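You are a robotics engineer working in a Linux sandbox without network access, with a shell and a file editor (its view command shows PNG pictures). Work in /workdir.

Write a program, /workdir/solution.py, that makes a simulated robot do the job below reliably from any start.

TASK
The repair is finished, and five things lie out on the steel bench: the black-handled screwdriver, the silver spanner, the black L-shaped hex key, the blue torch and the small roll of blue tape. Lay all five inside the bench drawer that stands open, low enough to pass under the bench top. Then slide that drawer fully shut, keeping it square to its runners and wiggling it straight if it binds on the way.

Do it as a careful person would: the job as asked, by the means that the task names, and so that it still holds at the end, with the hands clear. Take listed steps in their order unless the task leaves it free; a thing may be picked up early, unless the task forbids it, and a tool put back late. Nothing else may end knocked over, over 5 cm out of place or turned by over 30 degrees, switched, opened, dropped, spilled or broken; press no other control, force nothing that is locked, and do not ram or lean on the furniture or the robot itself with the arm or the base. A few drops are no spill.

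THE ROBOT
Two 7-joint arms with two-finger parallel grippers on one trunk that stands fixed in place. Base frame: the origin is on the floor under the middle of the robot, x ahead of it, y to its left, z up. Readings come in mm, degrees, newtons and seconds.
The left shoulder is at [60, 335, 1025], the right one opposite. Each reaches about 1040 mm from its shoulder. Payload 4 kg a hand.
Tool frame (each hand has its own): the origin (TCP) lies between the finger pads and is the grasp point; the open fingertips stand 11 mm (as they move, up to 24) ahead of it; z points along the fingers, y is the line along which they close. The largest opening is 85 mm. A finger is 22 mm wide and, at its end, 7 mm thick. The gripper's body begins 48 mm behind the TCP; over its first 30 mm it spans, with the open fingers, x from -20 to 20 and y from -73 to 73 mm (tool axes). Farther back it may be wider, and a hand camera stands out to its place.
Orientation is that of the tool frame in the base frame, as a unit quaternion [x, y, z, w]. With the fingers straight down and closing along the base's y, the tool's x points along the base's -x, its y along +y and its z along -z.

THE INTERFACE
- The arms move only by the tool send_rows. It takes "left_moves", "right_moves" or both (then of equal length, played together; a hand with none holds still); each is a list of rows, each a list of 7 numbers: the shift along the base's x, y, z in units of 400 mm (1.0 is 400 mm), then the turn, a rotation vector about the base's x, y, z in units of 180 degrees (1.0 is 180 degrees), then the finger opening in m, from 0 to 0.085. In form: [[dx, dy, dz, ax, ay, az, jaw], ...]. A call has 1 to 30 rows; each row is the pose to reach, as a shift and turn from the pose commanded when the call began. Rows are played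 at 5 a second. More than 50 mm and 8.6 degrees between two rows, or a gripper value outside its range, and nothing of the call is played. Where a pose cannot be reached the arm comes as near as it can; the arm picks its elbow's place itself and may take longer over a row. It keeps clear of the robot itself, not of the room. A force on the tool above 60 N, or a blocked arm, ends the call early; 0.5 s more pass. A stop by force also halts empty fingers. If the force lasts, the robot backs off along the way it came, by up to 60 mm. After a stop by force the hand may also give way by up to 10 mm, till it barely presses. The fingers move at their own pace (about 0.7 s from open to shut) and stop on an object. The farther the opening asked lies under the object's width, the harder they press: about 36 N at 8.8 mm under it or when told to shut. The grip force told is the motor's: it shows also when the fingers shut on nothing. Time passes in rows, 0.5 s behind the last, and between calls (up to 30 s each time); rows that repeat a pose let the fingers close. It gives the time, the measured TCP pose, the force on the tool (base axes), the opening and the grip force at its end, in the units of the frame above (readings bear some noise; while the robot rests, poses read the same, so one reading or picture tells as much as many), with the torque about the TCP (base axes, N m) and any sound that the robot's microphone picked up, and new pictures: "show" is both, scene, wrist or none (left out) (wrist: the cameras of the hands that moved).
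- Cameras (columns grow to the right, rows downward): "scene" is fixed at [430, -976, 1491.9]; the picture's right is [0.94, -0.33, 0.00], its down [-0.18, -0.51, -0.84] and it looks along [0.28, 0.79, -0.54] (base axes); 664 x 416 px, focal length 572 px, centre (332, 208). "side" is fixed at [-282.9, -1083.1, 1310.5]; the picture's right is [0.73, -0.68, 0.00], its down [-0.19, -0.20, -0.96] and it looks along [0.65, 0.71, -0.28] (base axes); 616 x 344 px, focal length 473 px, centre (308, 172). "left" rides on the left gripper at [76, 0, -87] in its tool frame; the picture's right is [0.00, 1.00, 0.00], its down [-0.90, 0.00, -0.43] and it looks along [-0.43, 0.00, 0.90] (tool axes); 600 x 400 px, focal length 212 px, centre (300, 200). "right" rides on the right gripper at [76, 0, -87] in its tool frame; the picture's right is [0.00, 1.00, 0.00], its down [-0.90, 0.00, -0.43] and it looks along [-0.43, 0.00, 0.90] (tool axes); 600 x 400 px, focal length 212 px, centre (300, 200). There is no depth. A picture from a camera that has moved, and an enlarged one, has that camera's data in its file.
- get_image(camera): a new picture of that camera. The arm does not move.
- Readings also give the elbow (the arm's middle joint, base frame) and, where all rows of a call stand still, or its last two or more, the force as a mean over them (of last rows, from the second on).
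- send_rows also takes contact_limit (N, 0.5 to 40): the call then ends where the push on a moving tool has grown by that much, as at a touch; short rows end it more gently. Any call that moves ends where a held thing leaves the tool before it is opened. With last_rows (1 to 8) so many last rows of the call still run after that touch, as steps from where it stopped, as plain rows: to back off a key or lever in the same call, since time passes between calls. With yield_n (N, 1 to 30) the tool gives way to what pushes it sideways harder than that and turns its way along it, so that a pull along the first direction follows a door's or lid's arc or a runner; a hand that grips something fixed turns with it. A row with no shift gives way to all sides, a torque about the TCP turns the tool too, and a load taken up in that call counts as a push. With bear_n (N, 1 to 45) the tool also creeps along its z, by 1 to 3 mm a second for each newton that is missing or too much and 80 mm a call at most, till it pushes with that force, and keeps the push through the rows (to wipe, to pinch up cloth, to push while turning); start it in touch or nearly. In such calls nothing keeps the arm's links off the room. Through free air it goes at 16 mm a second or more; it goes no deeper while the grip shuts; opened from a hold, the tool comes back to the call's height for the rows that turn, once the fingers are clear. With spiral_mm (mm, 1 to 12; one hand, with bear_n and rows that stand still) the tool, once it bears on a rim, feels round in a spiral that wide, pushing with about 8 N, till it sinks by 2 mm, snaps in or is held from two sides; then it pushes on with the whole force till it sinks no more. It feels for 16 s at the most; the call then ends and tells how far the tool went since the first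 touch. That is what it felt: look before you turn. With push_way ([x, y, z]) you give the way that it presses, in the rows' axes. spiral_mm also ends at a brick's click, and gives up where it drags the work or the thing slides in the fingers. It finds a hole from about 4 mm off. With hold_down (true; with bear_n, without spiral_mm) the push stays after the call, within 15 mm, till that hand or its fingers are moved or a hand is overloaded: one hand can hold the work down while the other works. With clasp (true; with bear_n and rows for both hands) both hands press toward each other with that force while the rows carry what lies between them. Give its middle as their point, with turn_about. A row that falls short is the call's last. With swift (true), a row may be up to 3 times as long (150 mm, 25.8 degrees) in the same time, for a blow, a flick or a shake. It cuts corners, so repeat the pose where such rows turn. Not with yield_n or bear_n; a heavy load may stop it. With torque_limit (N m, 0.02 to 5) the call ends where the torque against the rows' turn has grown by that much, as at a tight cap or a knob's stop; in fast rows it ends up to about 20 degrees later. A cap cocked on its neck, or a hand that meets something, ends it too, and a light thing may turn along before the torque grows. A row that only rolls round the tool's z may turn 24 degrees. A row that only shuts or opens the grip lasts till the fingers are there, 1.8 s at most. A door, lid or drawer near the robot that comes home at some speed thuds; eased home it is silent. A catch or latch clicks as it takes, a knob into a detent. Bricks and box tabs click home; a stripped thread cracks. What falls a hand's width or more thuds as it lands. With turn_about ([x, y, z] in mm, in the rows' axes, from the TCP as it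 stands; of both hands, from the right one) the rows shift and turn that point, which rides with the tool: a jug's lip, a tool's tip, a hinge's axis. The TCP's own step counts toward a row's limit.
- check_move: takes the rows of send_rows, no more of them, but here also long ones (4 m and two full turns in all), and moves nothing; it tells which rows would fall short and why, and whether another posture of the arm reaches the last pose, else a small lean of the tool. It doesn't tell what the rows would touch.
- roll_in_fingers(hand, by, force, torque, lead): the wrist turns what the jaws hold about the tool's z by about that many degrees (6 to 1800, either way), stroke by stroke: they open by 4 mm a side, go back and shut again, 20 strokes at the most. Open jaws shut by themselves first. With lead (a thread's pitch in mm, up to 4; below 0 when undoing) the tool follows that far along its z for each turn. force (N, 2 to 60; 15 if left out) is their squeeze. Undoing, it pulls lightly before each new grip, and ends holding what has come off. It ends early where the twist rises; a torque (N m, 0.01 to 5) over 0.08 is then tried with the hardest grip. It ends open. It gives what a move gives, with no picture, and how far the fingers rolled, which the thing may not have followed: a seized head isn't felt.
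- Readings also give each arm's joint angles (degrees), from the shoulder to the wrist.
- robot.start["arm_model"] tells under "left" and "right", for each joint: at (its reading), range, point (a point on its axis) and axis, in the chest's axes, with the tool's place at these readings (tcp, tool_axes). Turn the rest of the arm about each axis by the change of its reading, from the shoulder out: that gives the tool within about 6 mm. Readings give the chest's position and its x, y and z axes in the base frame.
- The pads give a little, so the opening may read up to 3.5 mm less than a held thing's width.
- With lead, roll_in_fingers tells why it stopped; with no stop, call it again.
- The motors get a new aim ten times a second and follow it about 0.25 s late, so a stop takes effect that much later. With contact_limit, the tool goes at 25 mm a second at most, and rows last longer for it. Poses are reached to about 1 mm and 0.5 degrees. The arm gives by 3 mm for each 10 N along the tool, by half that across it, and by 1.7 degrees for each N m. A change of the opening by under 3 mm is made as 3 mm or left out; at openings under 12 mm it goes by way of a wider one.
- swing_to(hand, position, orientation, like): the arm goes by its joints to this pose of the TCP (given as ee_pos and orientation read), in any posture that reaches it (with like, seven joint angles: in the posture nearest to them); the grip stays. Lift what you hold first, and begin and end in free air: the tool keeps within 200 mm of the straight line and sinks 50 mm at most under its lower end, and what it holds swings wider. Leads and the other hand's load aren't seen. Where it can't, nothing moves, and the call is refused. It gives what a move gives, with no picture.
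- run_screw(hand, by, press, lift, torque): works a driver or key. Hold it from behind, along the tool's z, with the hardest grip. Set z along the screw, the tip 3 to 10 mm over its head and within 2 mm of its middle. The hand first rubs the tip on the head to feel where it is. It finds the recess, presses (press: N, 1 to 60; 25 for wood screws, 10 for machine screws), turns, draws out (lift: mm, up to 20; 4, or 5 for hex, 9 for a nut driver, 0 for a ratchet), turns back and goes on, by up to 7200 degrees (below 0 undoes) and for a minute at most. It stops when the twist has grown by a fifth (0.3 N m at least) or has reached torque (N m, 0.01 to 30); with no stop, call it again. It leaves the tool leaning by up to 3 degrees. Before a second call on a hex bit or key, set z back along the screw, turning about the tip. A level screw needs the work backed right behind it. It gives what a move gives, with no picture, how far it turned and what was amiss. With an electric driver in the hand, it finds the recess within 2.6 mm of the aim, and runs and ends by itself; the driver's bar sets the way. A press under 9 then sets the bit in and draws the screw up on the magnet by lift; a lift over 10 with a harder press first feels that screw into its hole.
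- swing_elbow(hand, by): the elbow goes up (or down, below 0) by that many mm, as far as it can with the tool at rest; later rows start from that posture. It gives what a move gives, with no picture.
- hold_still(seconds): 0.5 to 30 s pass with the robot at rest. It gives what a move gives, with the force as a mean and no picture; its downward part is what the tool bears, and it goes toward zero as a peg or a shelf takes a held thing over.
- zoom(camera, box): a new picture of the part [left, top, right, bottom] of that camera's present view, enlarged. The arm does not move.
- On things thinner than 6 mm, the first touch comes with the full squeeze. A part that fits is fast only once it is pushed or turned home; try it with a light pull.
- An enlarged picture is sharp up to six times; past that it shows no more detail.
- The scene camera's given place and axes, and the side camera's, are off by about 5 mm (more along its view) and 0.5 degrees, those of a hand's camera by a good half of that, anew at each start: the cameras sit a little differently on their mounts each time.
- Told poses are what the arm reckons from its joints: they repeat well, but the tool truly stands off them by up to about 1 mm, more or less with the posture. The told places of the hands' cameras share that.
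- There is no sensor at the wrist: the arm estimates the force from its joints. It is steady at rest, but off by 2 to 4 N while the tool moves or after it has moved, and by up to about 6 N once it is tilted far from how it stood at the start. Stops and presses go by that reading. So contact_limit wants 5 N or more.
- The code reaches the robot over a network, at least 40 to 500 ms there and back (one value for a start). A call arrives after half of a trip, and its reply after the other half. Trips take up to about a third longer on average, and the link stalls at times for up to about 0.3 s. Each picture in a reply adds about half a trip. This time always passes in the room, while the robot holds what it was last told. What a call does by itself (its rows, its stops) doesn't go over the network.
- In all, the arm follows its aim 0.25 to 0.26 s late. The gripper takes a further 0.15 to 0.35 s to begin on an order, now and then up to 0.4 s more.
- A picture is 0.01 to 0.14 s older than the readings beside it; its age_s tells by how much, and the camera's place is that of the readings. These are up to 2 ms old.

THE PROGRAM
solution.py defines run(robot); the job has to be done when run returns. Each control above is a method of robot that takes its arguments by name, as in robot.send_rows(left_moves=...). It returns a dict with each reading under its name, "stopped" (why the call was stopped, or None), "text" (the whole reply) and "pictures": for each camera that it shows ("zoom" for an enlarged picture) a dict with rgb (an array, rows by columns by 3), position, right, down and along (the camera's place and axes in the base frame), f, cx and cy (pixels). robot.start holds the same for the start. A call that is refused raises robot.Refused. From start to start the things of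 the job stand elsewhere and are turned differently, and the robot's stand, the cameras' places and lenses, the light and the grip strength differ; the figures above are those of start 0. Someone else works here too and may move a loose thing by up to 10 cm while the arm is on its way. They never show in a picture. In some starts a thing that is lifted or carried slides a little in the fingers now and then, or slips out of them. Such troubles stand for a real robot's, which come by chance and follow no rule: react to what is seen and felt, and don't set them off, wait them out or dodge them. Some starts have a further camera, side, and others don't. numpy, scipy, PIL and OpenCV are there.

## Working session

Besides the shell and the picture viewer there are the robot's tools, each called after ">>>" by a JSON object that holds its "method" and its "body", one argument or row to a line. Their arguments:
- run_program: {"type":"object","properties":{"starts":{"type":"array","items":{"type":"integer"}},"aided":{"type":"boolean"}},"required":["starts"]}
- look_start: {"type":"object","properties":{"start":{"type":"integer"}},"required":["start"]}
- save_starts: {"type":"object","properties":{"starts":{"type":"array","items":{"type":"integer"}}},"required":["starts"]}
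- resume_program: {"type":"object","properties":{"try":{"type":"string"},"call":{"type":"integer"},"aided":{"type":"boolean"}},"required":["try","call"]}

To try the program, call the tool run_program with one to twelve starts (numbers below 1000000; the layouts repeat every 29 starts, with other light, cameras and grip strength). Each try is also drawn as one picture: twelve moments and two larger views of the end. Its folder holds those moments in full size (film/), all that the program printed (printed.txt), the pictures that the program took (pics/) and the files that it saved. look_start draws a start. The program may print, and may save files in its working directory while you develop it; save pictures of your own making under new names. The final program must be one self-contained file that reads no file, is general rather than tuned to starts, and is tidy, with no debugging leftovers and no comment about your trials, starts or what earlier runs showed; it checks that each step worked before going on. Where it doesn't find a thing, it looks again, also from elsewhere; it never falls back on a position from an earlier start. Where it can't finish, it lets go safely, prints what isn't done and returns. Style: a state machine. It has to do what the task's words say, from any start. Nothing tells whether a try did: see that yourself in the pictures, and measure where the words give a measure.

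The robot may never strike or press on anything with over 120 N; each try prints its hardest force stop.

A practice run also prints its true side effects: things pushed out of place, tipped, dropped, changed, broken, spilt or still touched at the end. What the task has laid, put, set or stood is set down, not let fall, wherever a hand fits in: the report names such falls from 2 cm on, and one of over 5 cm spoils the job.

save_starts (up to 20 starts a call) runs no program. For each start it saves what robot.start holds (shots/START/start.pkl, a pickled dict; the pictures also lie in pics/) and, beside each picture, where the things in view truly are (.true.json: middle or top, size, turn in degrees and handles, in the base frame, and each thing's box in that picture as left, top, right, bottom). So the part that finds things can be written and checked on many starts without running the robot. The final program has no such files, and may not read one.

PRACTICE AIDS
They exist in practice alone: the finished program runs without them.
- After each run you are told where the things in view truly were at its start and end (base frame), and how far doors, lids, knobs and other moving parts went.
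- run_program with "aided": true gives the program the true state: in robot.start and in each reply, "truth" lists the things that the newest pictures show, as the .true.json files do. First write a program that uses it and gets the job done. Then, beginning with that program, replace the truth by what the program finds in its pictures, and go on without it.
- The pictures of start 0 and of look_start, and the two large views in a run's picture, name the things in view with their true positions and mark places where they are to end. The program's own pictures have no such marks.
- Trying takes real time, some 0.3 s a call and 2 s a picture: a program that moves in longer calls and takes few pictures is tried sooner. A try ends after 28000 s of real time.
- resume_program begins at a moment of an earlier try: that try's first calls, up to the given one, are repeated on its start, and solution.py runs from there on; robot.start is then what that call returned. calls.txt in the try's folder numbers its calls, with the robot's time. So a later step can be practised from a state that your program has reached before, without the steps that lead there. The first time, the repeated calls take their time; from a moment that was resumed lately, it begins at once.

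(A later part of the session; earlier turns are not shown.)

```bash
cd /workdir && ls && wc -l src/*.py && cat src/p0_head.py src/p1_arm.py
```

```text
__pycache__
core.py
dev.py
e1.py
e2.py
e3.py
e4.py
log.txt
mont.py
pics
runs
shots
solution.py
src
start0
summ.py
t1.py
t2.py
t3.py
t4.py
v
xlib.py
   15 src/p0_head.py
  228 src/p1_arm.py
  178 src/p2_model.py
  264 src/p3_vision.py
  191 src/p4_plan.py
   38 src/x_collect.py
  914 total
"""Lay five things from the bench into its open drawer, then slide the drawer shut.

Lengths are in mm and angles in degrees. The bench's own frame has its origin on the top's front edge
over the middle of the drawer, x into the bench and y to the left.
"""
from collections import Counter, namedtuple
from functools import lru_cache
from itertools import product

import cv2
import numpy as np
from scipy import fft
from scipy.spatial.distance import cdist
from scipy.spatial.transform import Rotation

# ---------------------------------------------------------------- geometry

HANDS = ("left", "right")
UP = np.array([0.0, 0.0, 1.0])
UPPER_ARM, FOREARM, WRIST_TO_TCP = 420.8, 314.3, 309.5
CAMERA_IN_TOOL = np.array([76.0, 0.0, -87.0])


def wrap(degrees):
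    return (degrees + 180.0) % 360.0 - 180.0


def rot_z(degrees):
    c, s = np.cos(np.radians(degrees)), np.sin(np.radians(degrees))
    return np.array([[c, -s, 0.0], [s, c, 0.0], [0.0, 0.0, 1.0]])


def rot_y(degrees):
    c, s = np.cos(np.radians(degrees)), np.sin(np.radians(degrees))
    return np.array([[c, 0.0, s], [0.0, 1.0, 0.0], [-s, 0.0, c]])


def rot_x(degrees):
    c, s = np.cos(np.radians(degrees)), np.sin(np.radians(degrees))
    return np.array([[1.0, 0.0, 0.0], [0.0, c, -s], [0.0, s, c]])


def heading(vector):
    return float(np.degrees(np.arctan2(vector[1], vector[0])))


def tool_down(yaw, pitch=0.0, roll=0.0):
    """Tool axes with the camera on the side `yaw`; the fingers lean that way by `pitch`, sideways by `roll`."""
    return rot_z(yaw) @ rot_x(roll) @ rot_y(-pitch) @ np.diag([1.0, -1.0, -1.0])


def split_axes(axes):
    """The yaw of the upright tool and the rotation vector that leans it into `axes`."""
    normal = np.cross(-UP, axes[:, 2])
    angle = np.arctan2(np.linalg.norm(normal), -axes[2, 2])
    lean = normal * angle / max(np.linalg.norm(normal), 1e-9)
    return heading(Rotation.from_rotvec(-lean).apply(axes[:, 0])), lean


class Frame:
    """A place in the level plane: origin (x, y) and yaw in degrees. Heights are left as they are."""

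    def __init__(self, x, y, yaw):
        self.origin = np.array([x, y, 0.0])
        self.yaw = float(wrap(yaw))
        self.axes = rot_z(yaw)

    def out(self, points):
        return np.asarray(points, float) @ self.axes.T + self.origin

    def into(self, points):
        return (np.asarray(points, float) - self.origin) @ self.axes

    def shifted(self, ahead=0.0, left=0.0, turn=0.0):
        return Frame(*self.out([ahead, left, 0.0])[:2], self.yaw + turn)


def tip_reach(opening):
    """How far the fingertips stand ahead of the TCP at this opening."""
    return np.sqrt(57.0 ** 2 - (opening / 2 - 6.0) ** 2) - 33.0


def box_points(xs, ys, zs, spacing=12.0):
    ticks = [np.linspace(a, b, 2 + int(abs(b - a) / spacing)) for a, b in (xs, ys, zs)]
    return np.unique(np.stack(np.meshgrid(*ticks), -1).reshape(-1, 3), axis=0)


@lru_cache(maxsize=None)
def hand_points(opening):
    """Points that outline the hand in tool axes: (the two fingers, all the rest)."""
    half, tip = opening / 2, tip_reach(opening)
    knuckle = np.array([half + 30.0, tip - 46.0])
    widest = np.array([np.interp(opening, [0, 50, 85], v) for v in ([62, 67, 70], [-60, -75, -88])])
    finger = [box_points((-11, 11), (half, half + 7), (tip, tip - 36), 9.0),
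              box_points((-11, 11), (half + 13, half + 13), (tip - 7, tip - 36))]
    link = [[x, *(knuckle + k * (widest - knuckle))] for x in (-13, 13) for k in np.linspace(0, 1, 5)]
    ring = [[37 * np.cos(a), 37 * np.sin(a), z] for a in np.arange(12) * np.pi / 6 for z in (-98, -140, -190, -250)]
    body = [link, np.array(link) * [1, -1, 1], ring,
            box_points((-20, 20), (-half - 12, half + 12), (-44, -44), 15.0),
            box_points((-54, -34), (-16, 16), (-80, -120), 25.0),
            box_points((64, 96), (-16, 16), (-80, -115), 25.0),
            box_points((35, 75), (-45, 45), (-135, -165), 35.0)]
    finger = np.vstack(finger)
    return np.vstack([finger, finger * [1, -1, 1]]), np.vstack(body)


# ---------------------------------------------------------------- the arms

class Arm:
    """One arm: what it can reach with its elbow up, and moves that keep its last joint off its stops."""

    def __init__(self, link, name):
        self.link, self.name = link, name
        self.side = 1.0 if name == "left" else -1.0
        self.shoulder = np.array([60.0, 335.0 * self.side, 1025.0])
        self.jaw = min(85.0, self.reading("width"))

    def reading(self, key):
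        return self.link.state[f"{self.name}_{key}"]

    @property
    def position(self):
        return np.array(self.reading("ee_pos"), float)

    @property
    def axes(self):
        return Rotation.from_quat(self.reading("orientation")).as_matrix()

    @property
    def force(self):
        return np.array(self.link.state.get(f"{self.name}_mean force", self.reading("ft_force")), float)

    def stretch(self, position, axes):
        return float(np.linalg.norm(position - WRIST_TO_TCP * axes[:, 2] - self.shoulder))

    def joints(self, position, axes):
        """Joint angles for this pose with the elbow straight up; None if it is too far or too near."""
        wrist = position - WRIST_TO_TCP * axes[:, 2] - self.shoulder
        span = np.linalg.norm(wrist)
        if not 262.0 < span < 732.0:
            return None
        elbow = np.arccos((span ** 2 - UPPER_ARM ** 2 - FOREARM ** 2) / (2 * UPPER_ARM * FOREARM))
        lift = np.arccos(wrist[2] / span) - np.arcsin(FOREARM * np.sin(elbow) / span)
        lift, elbow, pan = np.degrees(lift), np.degrees(elbow), heading(wrist)
        rest = (rot_z(pan) @ rot_y(lift + elbow)).T @ axes @ np.diag([-1.0, -1.0, 1.0])
        twist = heading(rest[:, 2]) if np.hypot(*rest[:2, 2]) > 0.02 else 0.0
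        if abs(twist) > 135.0:
            twist = wrap(twist + 180.0)
        rest = rot_z(-twist) @ rest
        bend = np.degrees(np.arctan2(rest[0, 2], rest[2, 2]))
        spin = heading((rot_y(-bend) @ rest)[:, 0])
        return np.array([-self.side * pan, lift, 0.0, elbow, self.side * twist, bend, self.side * spin])

    def spin(self, position, axes):
        """The camera's side of the hand, counted from the side away from the shoulder."""
        return wrap(split_axes(axes)[0] - heading(position - WRIST_TO_TCP * axes[:, 2] - self.shoulder))

    def reaches(self, position, axes, stretch=724.0):
        q = self.joints(position, axes)
        return (q is not None and self.stretch(position, axes) <= stretch and abs(q[0]) < 110.0
                and abs(q[5]) < 110.0 and abs(q[6]) < 160.0 and abs(self.spin(position, axes)) < 158.0)

    def path(self, position, axes, step, turn):
        """Poses on the straight way there; the hand turns the way round that its last joint allows."""
        p0, r0 = self.position, self.axes
        (yaw0, lean0), (yaw1, lean1) = split_axes(r0), split_axes(axes)
        swing = wrap(yaw1 - yaw0)
        spin0, joint = self.spin(p0, r0), self.side * self.reading("joint angles")[6]
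        if abs(spin0) > 120.0 and abs(joint) > 90.0 and spin0 * joint > 0:
            spin0 -= 360.0 * np.sign(spin0)
        spin1 = self.spin(position, axes)
        if abs(spin1) < 160.0:
            pan = wrap((yaw1 - spin1) - (yaw0 - spin0))
            swing = spin1 - spin0 + pan
        angle = np.hypot(swing, np.degrees(np.linalg.norm(lean1 - lean0)))
        n = int(max(1, np.ceil(np.linalg.norm(position - p0) / step), np.ceil(angle / turn)))
        return [(p0 + k * (position - p0),
                 Rotation.from_rotvec(lean0 + k * (lean1 - lean0)).as_matrix() @ tool_down(yaw0 + k * swing))
                for k in np.arange(1, n + 1) / n]

    def play(self, poses, **options):
        """Send poses as rows. Returns why the call was stopped, or None."""
        p0, r0 = self.position, self.axes
        rows = [[*((p - p0) / 400.0), *(Rotation.from_matrix(r @ r0.T).as_rotvec() / np.pi), self.jaw / 1000.0]
                for p, r in poses]
        moves = {f"{self.name}_moves": [[float(v) for v in row] for row in rows]}
        return self.link.act("send_rows", **moves, **options)

    def move(self, position, axes=None, step=35.0, turn=7.5, settle=0, **options):
        """Go to a pose. Returns why the move was stopped, or None."""
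        position = np.asarray(position, float)
        poses = self.path(position, self.axes if axes is None else axes, step, turn)
        poses += poses[-1:] * settle
        for part in np.array_split(np.arange(len(poses)), 1 + (len(poses) - 1) // 20):
            stopped = self.play([poses[i] for i in part], **options)
            if stopped:
                return stopped
        return None

    def is_at(self, position, axes, mm=4.0, degrees=2.5):
        return (np.linalg.norm(self.position - position) < mm
                and np.degrees(Rotation.from_matrix(axes @ self.axes.T).magnitude()) < degrees)

    def set_jaw(self, opening):
        self.jaw = float(np.clip(opening, 0.0, 85.0))
        self.play([(self.position, self.axes)] * 3)

    def raise_elbow(self):
        """Bring the elbow back up if it has drifted to the side."""
        q = self.joints(self.position, self.axes)
        if q is not None:
            sunk = self.shoulder[2] + UPPER_ARM * np.cos(np.radians(q[1])) - self.reading("elbow")[2]
            if sunk > 20.0:
                try:
                    self.link.act("swing_elbow", hand=self.name, by=float(sunk))
                except self.link.robot.Refused:
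                    pass

    def pulled_in(self, position, axes, stretch=722.0):
        """This position, brought level toward the shoulder as far as the arm's length asks."""
        wrist = position - WRIST_TO_TCP * axes[:, 2] - self.shoulder
        out = np.hypot(*wrist[:2])
        excess = out - np.sqrt(max(stretch ** 2 - wrist[2] ** 2, 0.0))
        return position - max(excess, 0.0) * wrist * [1, 1, 0] / out


class Link:
    """The robot and its newest readings."""

    def __init__(self, robot):
        self.robot = robot
        self.state = robot.start

    def act(self, control, **arguments):
        self.state = getattr(self.robot, control)(**arguments)
        return self.state["stopped"]

    def picture(self, camera, box=None):
        if box is None:
            return self.robot.get_image(camera=camera)["pictures"][camera]
        return self.robot.zoom(camera=camera, box=[int(v) for v in box])["pictures"]["zoom"]
```

```bash
cd /workdir && cat src/p2_model.py
```

```text
# ---------------------------------------------------------------- the bench and the five things

TOP_Z, SLAB_UNDER_Z, BENCH_END_Y = 800.0, 760.0, -350.0
FLOOR_Z, WALL_Z, PANEL_Z, HANDLE_Z = 639.0, 733.0, 755.0, 690.0
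# Places on the shut drawer along the bench's x; subtract how far it stands open.
HANDLE_X, PANEL_X, PANEL_BACK_X, INSIDE_X = -2.0, 31.0, 49.0, 56.0
INSIDE_HALF, PANEL_HALF, HANDLE_HALF = 215.0, 229.0, 55.0
TYPICAL_OPENING = 260.0
# The back of the top is taken up by trays and other things that must stay as they are.
CLUTTER_X, CLUTTER_Y, CLUTTER_Z = 505.0, 620.0, 915.0


class Outline:
    """Edge points of a model: place (complex x + iy), unit normal, height, kind of edge, weight and part."""

    def __init__(self):
        self.groups = []

    def add(self, places, normals, z, kind, weight=1.0):
        self.groups.append((np.asarray(places), np.asarray(normals), z, kind, weight))

    def add_line(self, a, b, z, weight=1.0, spacing=6.0):
        places = np.linspace(a, b, 1 + int(abs(b - a) / spacing))
        self.add(places, np.full(len(places), 1j * (b - a) / abs(b - a)), z, "any", weight)

    @property
    def total(self):
        return sum(len(places) * weight for places, _, _, _, weight in self.groups if weight > 0)


def bench_outline():
    outline = Outline()
    outline.add_line(2 + 1j * (BENCH_END_Y + 5), 2 + 500j, TOP_Z - 2, 0.7)
    outline.add_line(5 + 1j * (BENCH_END_Y + 1), 450 + 1j * (BENCH_END_Y + 1), TOP_Z - 2, 0.7)
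    return outline


def add_side_walls(outline, opening):
    for y in (-INSIDE_HALF - 2, INSIDE_HALF + 2):
        outline.add_line(INSIDE_X - opening + 1j * y, -10 + 1j * y, WALL_Z, 2.0)
    return outline


def add_panel(outline, opening):
    for x in (PANEL_X, PANEL_BACK_X):
        outline.add_line(x - opening - 1j * PANEL_HALF, x - opening + 1j * PANEL_HALF, PANEL_Z)
    return outline


# A place to take a thing by: its point, the way the thing runs there, its width, the height of its axis,
# and whether it is near enough to the thing's weight to carry it into the drawer.
Hold = namedtuple("Hold", "x y along width height balanced")


class Shape:
    """A thing seen from above, about its own middle with x along its length.

    `parts` are (x from, x to, kind of edge), `holds` come best first, and `ends` are lines past the
    thing's ends where no edge should go on.
    """

    def __init__(self, name, draw, z, top, blur, parts, holds, turns=(0.0, 180.0), ends=()):
        self.name, self.z, self.blur, self.holds, self.turns = name, z, blur, holds, turns
        self.flat = z < 6.0
        canvas = np.zeros((400, 1000), np.uint8)
        draw(Pen(canvas))
        smooth = cv2.GaussianBlur(canvas.astype(np.float32), (0, 0), 4.0)
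        slope = -(cv2.Sobel(smooth, cv2.CV_32F, 1, 0) + 1j * cv2.Sobel(smooth, cv2.CV_32F, 0, 1))
        cols, rows = np.vstack([c[::8, 0] for c in cv2.findContours(canvas, cv2.RETR_LIST, cv2.CHAIN_APPROX_NONE)[0]]).T
        places = Pen.to_mm(cols, rows)
        normals = slope[rows, cols] / np.maximum(np.abs(slope[rows, cols]), 1e-9)
        self.outline = Outline()
        for low, high, kind in parts:
            inside = (places.real >= low) & (places.real < high)
            self.outline.add(places[inside], normals[inside], z, kind)
        for a, b in ends:
            self.outline.add_line(a, b, z, -0.6, 2.0)
        rows, cols = np.nonzero(canvas[::24, ::24])
        body = np.concatenate([places[::2], Pen.to_mm(cols * 24, rows * 24)])
        self.body = np.stack([body.real, body.imag, top(body.real) + 0.0 * body.real], -1)
        self.reach = float(np.abs(places).max())


class Pen:
    """Draws in mm on a canvas of four pixels a mm."""

    def __init__(self, canvas):
        self.canvas = canvas

    @staticmethod
    def to_mm(cols, rows):
        return (cols - 500 + 1j * (rows - 200)) / 4.0

    @staticmethod
    def to_pixels(points):
        return np.round(np.array(points, float) * 4 + [500, 200]).astype(np.int32)

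    def profile(self, *stations):
        points = list(stations) + [(x, -half) for x, half in stations[::-1]]
        cv2.fillPoly(self.canvas, [self.to_pixels(points)], 1)

    def disc(self, x, radius, ink=1):
        cv2.circle(self.canvas, tuple(int(v) for v in self.to_pixels((x, 0))), int(radius * 4), ink, -1)

    def stroke(self, points, width, ink=1):
        cv2.polylines(self.canvas, [self.to_pixels(points)], False, ink, int(width * 4))


def draw_screwdriver(pen):
    pen.profile((101, 1), (97, 2.7), (4, 2.7), (4, 10), (0, 13.3), (-10, 13), (-22, 13.8), (-40, 16.6),
                (-84, 17), (-94, 13.5), (-101, 4))


def draw_spanner(pen):
    pen.profile((60, 9.3), (45, 7.6), (0, 6.2), (-66, 5.8))
    pen.disc(72.5, 14.6)
    pen.disc(-75.5, 10.3)
    pen.disc(-75.5, 6.0, 0)
    pen.stroke([(75, 0), (95, 0)], 12.5, 0)


def hex_key(side):
    def draw(pen):
        pen.stroke([(x, y * side) for x, y in ((-44, -15), (35, -15), (41, -12.5), (43.7, -6), (43.7, 15))], 6.2)
    ends = [(-50 + 1j * y * side, -90 + 1j * y * side) for y in (-12, -18)]
    ends += [(52 + 1j * y * side, 80 + 1j * y * side) for y in (-12, -18)]
    return Shape("hex key", draw, 3.0, lambda x: 6.0, 1.2, [(-60, -5, "dark"), (-5, 36, "dark"), (36, 60, "dark")],
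                 [Hold(x, -15.0 * side, 0.0, 6.0, 3.0, True) for x in (8.0, -10.0)]
                 + [Hold(-32.0, -15.0 * side, 0.0, 6.0, 3.0, False), Hold(43.7, 7.0 * side, 90.0, 6.0, 3.0, False)],
                 ends=ends)


def draw_torch(pen):
    pen.profile((83.5, 20), (81, 22), (48, 22), (38, 19), (26, 14.7), (-72, 14.5), (-79, 12), (-83, 4))


def draw_tape(pen):
    pen.disc(0, 30.5)
    pen.disc(0, 19.5, 0)


@lru_cache(maxsize=None)
def shapes():
    """Each thing's name with the shapes it can lie in."""
    screwdriver = Shape("screwdriver", draw_screwdriver, 15.0, lambda x: np.where(x < 5, 32.0, 19.0), 1.3,
                        [(-110, -50, "dark"), (-50, 5, "dark"), (5, 110, "any")],
                        [Hold(-46.0, 0.0, 0.0, 33.0, 15.5, True), Hold(-62.0, 0.0, 0.0, 34.0, 15.5, True),
                         Hold(-80.0, 0.0, 0.0, 34.0, 15.5, False), Hold(-10.0, 0.0, 0.0, 27.0, 15.0, False)])
    spanner = Shape("spanner", draw_spanner, 4.5, lambda x: 9.0, 1.0,
                    [(-90, -64, "any"), (-64, 0, "any"), (0, 58, "any"), (58, 90, "any")],
                    [Hold(x, 0.0, 0.0, 13.0, 3.5, abs(x) < 30) for x in (6.0, -14.0, 26.0, 42.0, -46.0)],
                    ends=[(94 * s + 1j * y, 129 * s + 1j * y) for s in (-1, 1) for y in (-6.5, 6.5)])
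    torch = Shape("torch", draw_torch, 19.0, lambda x: np.interp(x, [-83, 25, 48], [30, 38, 44]), 2.5,
                  [(-90, -30, "blue"), (-30, 30, "blue"), (30, 90, "blue")],
                  [Hold(2.0, 0.0, 0.0, 30.0, 19.0, True), Hold(-18.0, 0.0, 0.0, 30.0, 18.0, True),
                   Hold(-58.0, 0.0, 0.0, 30.0, 15.5, False), Hold(66.0, 0.0, 0.0, 44.0, 22.0, False)])
    tape = Shape("tape", draw_tape, 17.0, lambda x: 19.0, 2.5, [(-40, 0, "blue"), (0, 40, "blue")],
                 [Hold(0.0, 0.0, 0.0, 61.0, 11.0, True)], turns=tuple(np.arange(0.0, 360.0, 15.0)))
    return {"screwdriver": [screwdriver], "spanner": [spanner], "hex key": [hex_key(1), hex_key(-1)],
            "torch": [torch], "tape": [tape]}


class Thing:
    """A shape that lies at `frame` on a surface of height `level`."""

    def __init__(self, shape, frame, level, score=0.0):
        self.shape, self.frame, self.level, self.score = shape, frame, level, score
        self.slant = 0.0

    @property
    def middle(self):
        return self.frame.out([0.0, 0.0, self.level + self.shape.z])

    @property
    def body(self):
        return self.frame.out(self.shape.body) + self.level * UP
```

```bash
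cd /workdir && cat src/p3_vision.py
```

```text
# ---------------------------------------------------------------- seeing

# What the open gripper hides in its own camera, as (right, down) over the focal length.
GRIPPER_IN_VIEW = np.array([(-0.49, 0.10), (-0.29, 0.10), (-0.29, 0.38), (-0.26, 0.57), (0.26, 0.57), (0.27, 0.38),
                            (0.27, 0.10), (0.48, 0.10), (0.66, 0.34), (0.98, 0.37), (1.5, 0.72), (1.5, 1.5),
                            (-1.5, 1.5), (-1.5, 0.72), (-0.98, 0.37), (-0.66, 0.34)])
SURE = {"screwdriver": 0.45, "spanner": 0.40, "hex key": 0.70, "torch": 0.55, "tape": 0.50}
FAINT = 0.05


def project(picture, points):
    offset = np.asarray(points, float) - picture["position"]
    depth = np.maximum(offset @ picture["along"], 1e-3)
    return (picture["cx"] + picture["f"] * (offset @ picture["right"]) / depth,
            picture["cy"] + picture["f"] * (offset @ picture["down"]) / depth, depth)


def steps_in(values, blur):
    """Gradients as complex numbers, scaled so that a sharp step gives its height; `blur` in cells."""
    values = cv2.GaussianBlur(values, (0, 0), blur)
    return (cv2.Sobel(values, cv2.CV_32F, 1, 0) + 1j * cv2.Sobel(values, cv2.CV_32F, 0, 1)) * (2.5 * blur / 8)


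def smoothed(field, blur):
    pairs = cv2.GaussianBlur(np.dstack([field.real, field.imag]), (0, 0), blur)
    return pairs[..., 0] + 1j * pairs[..., 1]


def blueness(rgb):
    return (rgb[..., 2] - rgb[..., 0]) / (rgb[..., 2] + rgb[..., 0] + 30.0)


class Photo:
    """A picture with a record of its pixels that are still free to be explained."""

    def __init__(self, picture, on_hand=True):
        self.picture = picture
        self.rgb = np.asarray(picture["rgb"], np.float32)
        self.free = np.ones(self.rgb.shape[:2], np.uint8)
        if on_hand:
            hidden = GRIPPER_IN_VIEW * picture["f"] + [picture["cx"], picture["cy"]]
            cv2.fillPoly(self.free, [hidden.astype(np.int32)], 0)

    def shows(self, points):
        """The share of these points that lie on free pixels."""
        cols, rows, _ = project(self.picture, points)
        cols, rows = (np.clip(v, -9, 9999).astype(np.float32)[None] for v in (cols, rows))
        return float(cv2.remap(self.free, cols, rows, cv2.INTER_NEAREST).mean())

    def cover_blue(self):
        blue = blueness(cv2.GaussianBlur(self.rgb, (0, 0), 1.0))
        blue = (blue > np.median(blue[self.free > 0]) + 0.17).astype(np.uint8)
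        self.free[cv2.dilate(blue, np.ones((7, 7), np.uint8)) > 0] = 0

    def cover(self, thing):
        body = thing.body
        for points in (body, body * [1, 1, 0] + thing.middle * UP):
            for col, row, depth in zip(*project(self.picture, points)):
                if abs(col) < 9999 and abs(row) < 9999:
                    cv2.circle(self.free, (int(col), int(row)), int(4.0 * self.picture["f"] / depth) + 1, 0, -1)


class PlanView:
    """A photo redrawn from above, for the plane at height z, over a box (x0, x1, y0, y1) of `frame`."""

    def __init__(self, photo, frame, box, z, cell, blur):
        self.cell, self.blur, self.corner = cell, blur, complex(box[0], box[2])
        xs, ys = np.meshgrid(np.arange(box[0], box[1], cell), np.arange(box[2], box[3], cell))
        cols, rows, depth = project(photo.picture, frame.out(np.stack([xs, ys, np.full_like(xs, z)], -1)))
        cols, rows = (np.clip(v - 0.5, -9, 9999).astype(np.float32) for v in (cols, rows))
        rgb = photo.rgb
        pixels_a_cell = cell * photo.picture["f"] / np.median(depth)
        if 1.3 < pixels_a_cell < 20:
            rgb = cv2.GaussianBlur(rgb, (0, 0), 0.4 * pixels_a_cell)
        self.rgb = cv2.remap(rgb, cols, rows, cv2.INTER_LINEAR, borderMode=cv2.BORDER_REPLICATE)
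        self.light = np.log(self.rgb.mean(2) + 15.0)
        self.seen = (cv2.remap(photo.free, cols, rows, cv2.INTER_NEAREST) * (depth > 20)).astype(np.float32)
        self.fields = {}

    def field(self, kind):
        """Edges of dark things, of blue things (both point outward) or of any kind (angle doubled)."""
        if kind not in self.fields:
            blur = self.blur / self.cell
            if kind == "any":
                squares = smoothed(steps_in(self.light, max(0.6 * blur, 0.8)) ** 2, 0.8 * blur)
                edges = squares / (np.abs(squares) + FAINT ** 2)
            else:
                steps = steps_in(self.light if kind == "dark" else -blueness(self.rgb), blur)
                edges = steps * np.abs(steps) / (np.abs(steps) ** 2 + (0.12 if kind == "dark" else 0.08) ** 2)
            self.fields[kind] = (edges * self.seen).astype(np.complex64)
        return self.fields[kind]

    def sample(self, grid, places):
        cells = (places - self.corner) / self.cell
        cols, rows = (np.atleast_2d(v).astype(np.float32) for v in (cells.real, cells.imag))
        if not np.iscomplexobj(grid):
            return cv2.remap(grid, cols, rows, cv2.INTER_LINEAR)
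        pairs = cv2.remap(grid.view(np.float32).reshape(*grid.shape, 2), cols, rows, cv2.INTER_LINEAR)
        return pairs[..., 0] + 1j * pairs[..., 1]


def supports(outline, view_at, poses):
    """For poses (x, y, yaw), how well each group of the outline lies on edges: poses by groups, -1 to 1."""
    poses = np.atleast_2d(poses)
    shift, turn = (poses[:, 0] + 1j * poses[:, 1])[:, None], np.exp(1j * np.radians(poses[:, 2]))[:, None]
    result = []
    for places, normals, z, kind, _ in outline.groups:
        view = view_at(z)
        wanted = (normals * turn) ** (2 if kind == "any" else 1)
        result.append((view.sample(view.field(kind), shift + turn * places) * np.conj(wanted)).real.mean(1))
    return np.stack(result, -1)


def fit_of(outline, view_at, poses):
    weights = np.array([len(group[0]) * group[4] for group in outline.groups])
    support = supports(outline, view_at, poses)
    return np.where(weights < 0, np.maximum(support, 0.0), support) @ weights / outline.total


def polish(outline, view_at, pose, mm, degrees):
    """The best fitting pose near this one, by ever finer grids."""
    ticks = np.linspace(-1, 1, 7)
    grid = np.stack(np.meshgrid(ticks, ticks, ticks), -1).reshape(-1, 3) * [mm, mm, degrees]
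    for scale in (1.0, 0.5, 0.2):
        poses = np.asarray(pose) + scale * grid
        fits = fit_of(outline, view_at, poses)
        pose = poses[np.argmax(fits)]
    return pose, float(fits.max())


def sweep(outline, fields, view, yaws, allowed, keep, apart):
    """The `keep` best poses of the outline anywhere in the view; `fields` maps (z, kind) to edge fields."""
    height, width = view.seen.shape
    margin = int(max(np.abs(group[0]).max() for group in outline.groups) / view.cell) + 2
    size = (fft.next_fast_len(height + margin), fft.next_fast_len(width + margin))
    spectra = {key: fft.fft2(field, size) for key, field in fields.items()}
    best, best_yaw = np.full((height, width), -1.0, np.float32), np.zeros((height, width))
    for yaw in yaws:
        turn = np.exp(1j * np.radians(yaw))
        kernels = {key: np.zeros(size, np.complex64) for key in fields}
        for places, normals, z, kind, weight in outline.groups:
            if (z, kind) in kernels:
                cells = places * turn / view.cell
                index = (np.round(cells.imag).astype(int) % size[0], np.round(cells.real).astype(int) % size[1])
                np.add.at(kernels[z, kind], index, weight * (normals * turn) ** (2 if kind == "any" else 1))
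        fit = fft.ifft2(sum(spectra[key] * np.conj(fft.fft2(kernels[key])) for key in fields)).real[:height, :width]
        best_yaw[fit > best] = yaw
        best = np.maximum(best, fit)
    rows, cols = np.indices(best.shape)
    places = view.corner + (cols + 1j * rows) * view.cell
    best[~allowed(places)] = -np.inf
    poses = []
    while len(poses) < keep and best.max() > 0:
        peak = np.unravel_index(np.argmax(best), best.shape)
        poses.append((places[peak].real, places[peak].imag, best_yaw[peak]))
        best[np.abs(places - places[peak]) < apart] = -np.inf
    return poses


def darkness(shape, view, pose):
    """0 to 1: whether the shape's dark parts are darker than what lies on each side of them."""
    groups = [group for group in shape.outline.groups if group[3] == "dark"]
    if not groups:
        return 1.0
    turn = np.exp(1j * np.radians(pose[2]))
    places = complex(*pose[:2]) + turn * np.concatenate([group[0] for group in groups])
    normals = turn * np.concatenate([group[1] for group in groups])
    half = shape.holds[0].width / 2
    outside, inside = places + (6.0 + 0.4 * half) * normals, places - min(half, 9.0) * normals
    seen = (view.sample(view.seen, outside) * view.sample(view.seen, inside))[0] > 0.9
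    if seen.sum() < 15:
        return 0.0
    contrast = (view.sample(view.light, outside) - view.sample(view.light, inside))[0][seen]
    return float(np.clip((np.percentile(contrast, 30) - 0.04) / 0.16, 0.0, 1.0))


def find_thing(name, photo, frame, box, level):
    """The best match for this thing with its middle in the box of `frame`; its score runs from 0 to 1."""
    best = None
    for shape in shapes()[name]:
        z, pad = level + shape.z, shape.reach + 30.0
        wide = PlanView(photo, frame, np.add(box, [-pad, pad, -pad, pad]), z, 2.0, max(shape.blur, 1.6))
        kinds = {group[3] for group in shape.outline.groups if group[4] > 0}
        yaws = [0.0] if name == "tape" else np.arange(0.0, 360.0, 3.0 if shape.reach > 60 else 5.0)
        candidates = sweep(shape.outline, {(shape.z, kind): wide.field(kind) for kind in kinds}, wide, yaws,
                           lambda p: (p.real >= box[0]) & (p.real <= box[1]) & (p.imag >= box[2]) & (p.imag <= box[3]),
                           4, 12.0)
        for x, y, yaw in candidates:
            near = PlanView(photo, frame, (x - pad, x + pad, y - pad, y + pad), z, 0.7, shape.blur)
            pose, fit = polish(shape.outline, lambda _: near, (x, y, yaw), 3.0, 0.0 if name == "tape" else 3.0)
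            if shape.reach > 60:
                turned, turned_fit = polish(shape.outline, lambda _: near, pose + [0, 0, 180], 5.0, 2.0)
                pose, fit = (turned, turned_fit) if turned_fit > fit else (pose, fit)
            parts = [s for s, group in zip(supports(shape.outline, lambda _: near, pose)[0], shape.outline.groups)
                     if group[4] > 0]
            score = (0.7 * fit + 0.3 * min(parts)) * darkness(shape, near, pose)
            if best is None or score > best.score:
                best = Thing(shape, frame.shifted(*pose), level, score)
    return best


def find_things(names, picture, frame, box, level, on_hand=True):
    """The best match for each name; the plainest things come first and claim their pixels."""
    photo, whole, found = Photo(picture, on_hand), Photo(picture, on_hand), {}
    for name in ("torch", "tape", "screwdriver", "hex key", "spanner"):
        if name == "screwdriver":
            photo.cover_blue()
        thing = find_thing(name, photo, frame, box, level) if name in names else None
        if thing is None:
            continue
        if name in ("screwdriver", "hex key") and thing.score > SURE[name] - 0.1:
            photo.cover(thing)
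        sight = thing.middle - picture["position"]
        thing.slant = float(np.degrees(np.arctan2(np.hypot(*sight[:2]), -sight[2])))
        if whole.shows(thing.body) > 0.85 and thing.slant < 58.0:
            found[name] = thing
    return found


def guess_benches(pictures):
    """Likely places of the bench with its drawer open, from all pictures together; the likeliest first."""
    outline = add_panel(add_side_walls(bench_outline(), TYPICAL_OPENING), TYPICAL_OPENING)
    fields = {}
    for z in (TOP_Z - 2, PANEL_Z, WALL_Z):
        total = 0.0
        for name, picture in pictures.items():
            view = PlanView(Photo(picture, name in HANDS), Frame(0, 0, 0), (-300, 1400, -1300, 1300), z, 4.0, 4.0)
            total = total + view.field("any")
        fields[z, "any"] = smoothed(total, 1.2)[::2, ::2]
    view.cell, view.seen = 8.0, view.seen[::2, ::2]
    poses = sweep(outline, fields, view, np.arange(-90.0, 90.1, 1.5),
                  lambda p: (np.abs(p) > 350) & (np.abs(p) < 1000) & (p.real > 0), 3, 60.0)
    return [Frame(*pose) for pose in poses]


def fit_bench(picture, bench, mm):
    """From a hand's picture over the drawer: the bench's frame, how far the drawer is open, and the fit."""
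    photo = Photo(picture)
    views = {z: PlanView(photo, bench, (-360, 480, -420, 540), z, 1.2, 1.8)
             for z in (TOP_Z - 2, SLAB_UNDER_Z, PANEL_Z, WALL_Z)}
    outline = add_side_walls(bench_outline(), TYPICAL_OPENING - 60.0)
    outline.add_line(1 - 220j, 1 + 220j, SLAB_UNDER_Z, 0.7)
    ticks, turns = np.arange(-mm, mm + 1, 2.5), np.arange(-3.0, 3.1, 0.5)
    poses = np.stack(np.meshgrid(ticks, ticks, turns), -1).reshape(-1, 3)
    pose, _ = polish(outline, views.get, poses[np.argmax(fit_of(outline, views.get, poses))], 2.5, 0.5)
    openings = np.arange(120.0, 345.0)
    slid = np.outer(openings, [-np.cos(np.radians(pose[2])), -np.sin(np.radians(pose[2])), 0.0])
    opening = float(openings[np.argmax(fit_of(add_panel(Outline(), 0.0), views.get, pose + slid))])
    pose, _ = polish(add_panel(outline, opening), views.get, pose, 1.5, 0.6)
    support = supports(outline, views.get, pose)[0]
    return bench.shifted(*pose), opening, float(min(support[0], support[2:4].mean(), support[5:].mean()))


def refit(thing, picture):
    """A thing fitted again near its place, by the part of it that shows; its score is per visible edge."""
    shape, pad = thing.shape, thing.shape.reach + 30.0
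    photo = Photo(picture)
    view = PlanView(photo, thing.frame, (-pad, pad, -pad, pad), thing.level + shape.z, 0.6, shape.blur)
    pose, fit = polish(shape.outline, lambda _: view, (0, 0, 0), 4.5, 0.0 if shape.name == "tape" else 1.5)
    places = np.concatenate([group[0] for group in shape.outline.groups if group[4] > 0])
    visible = float(view.sample(view.seen, places).mean())
    return Thing(shape, thing.frame.shifted(*pose), thing.level, fit / max(visible, 0.3))
```

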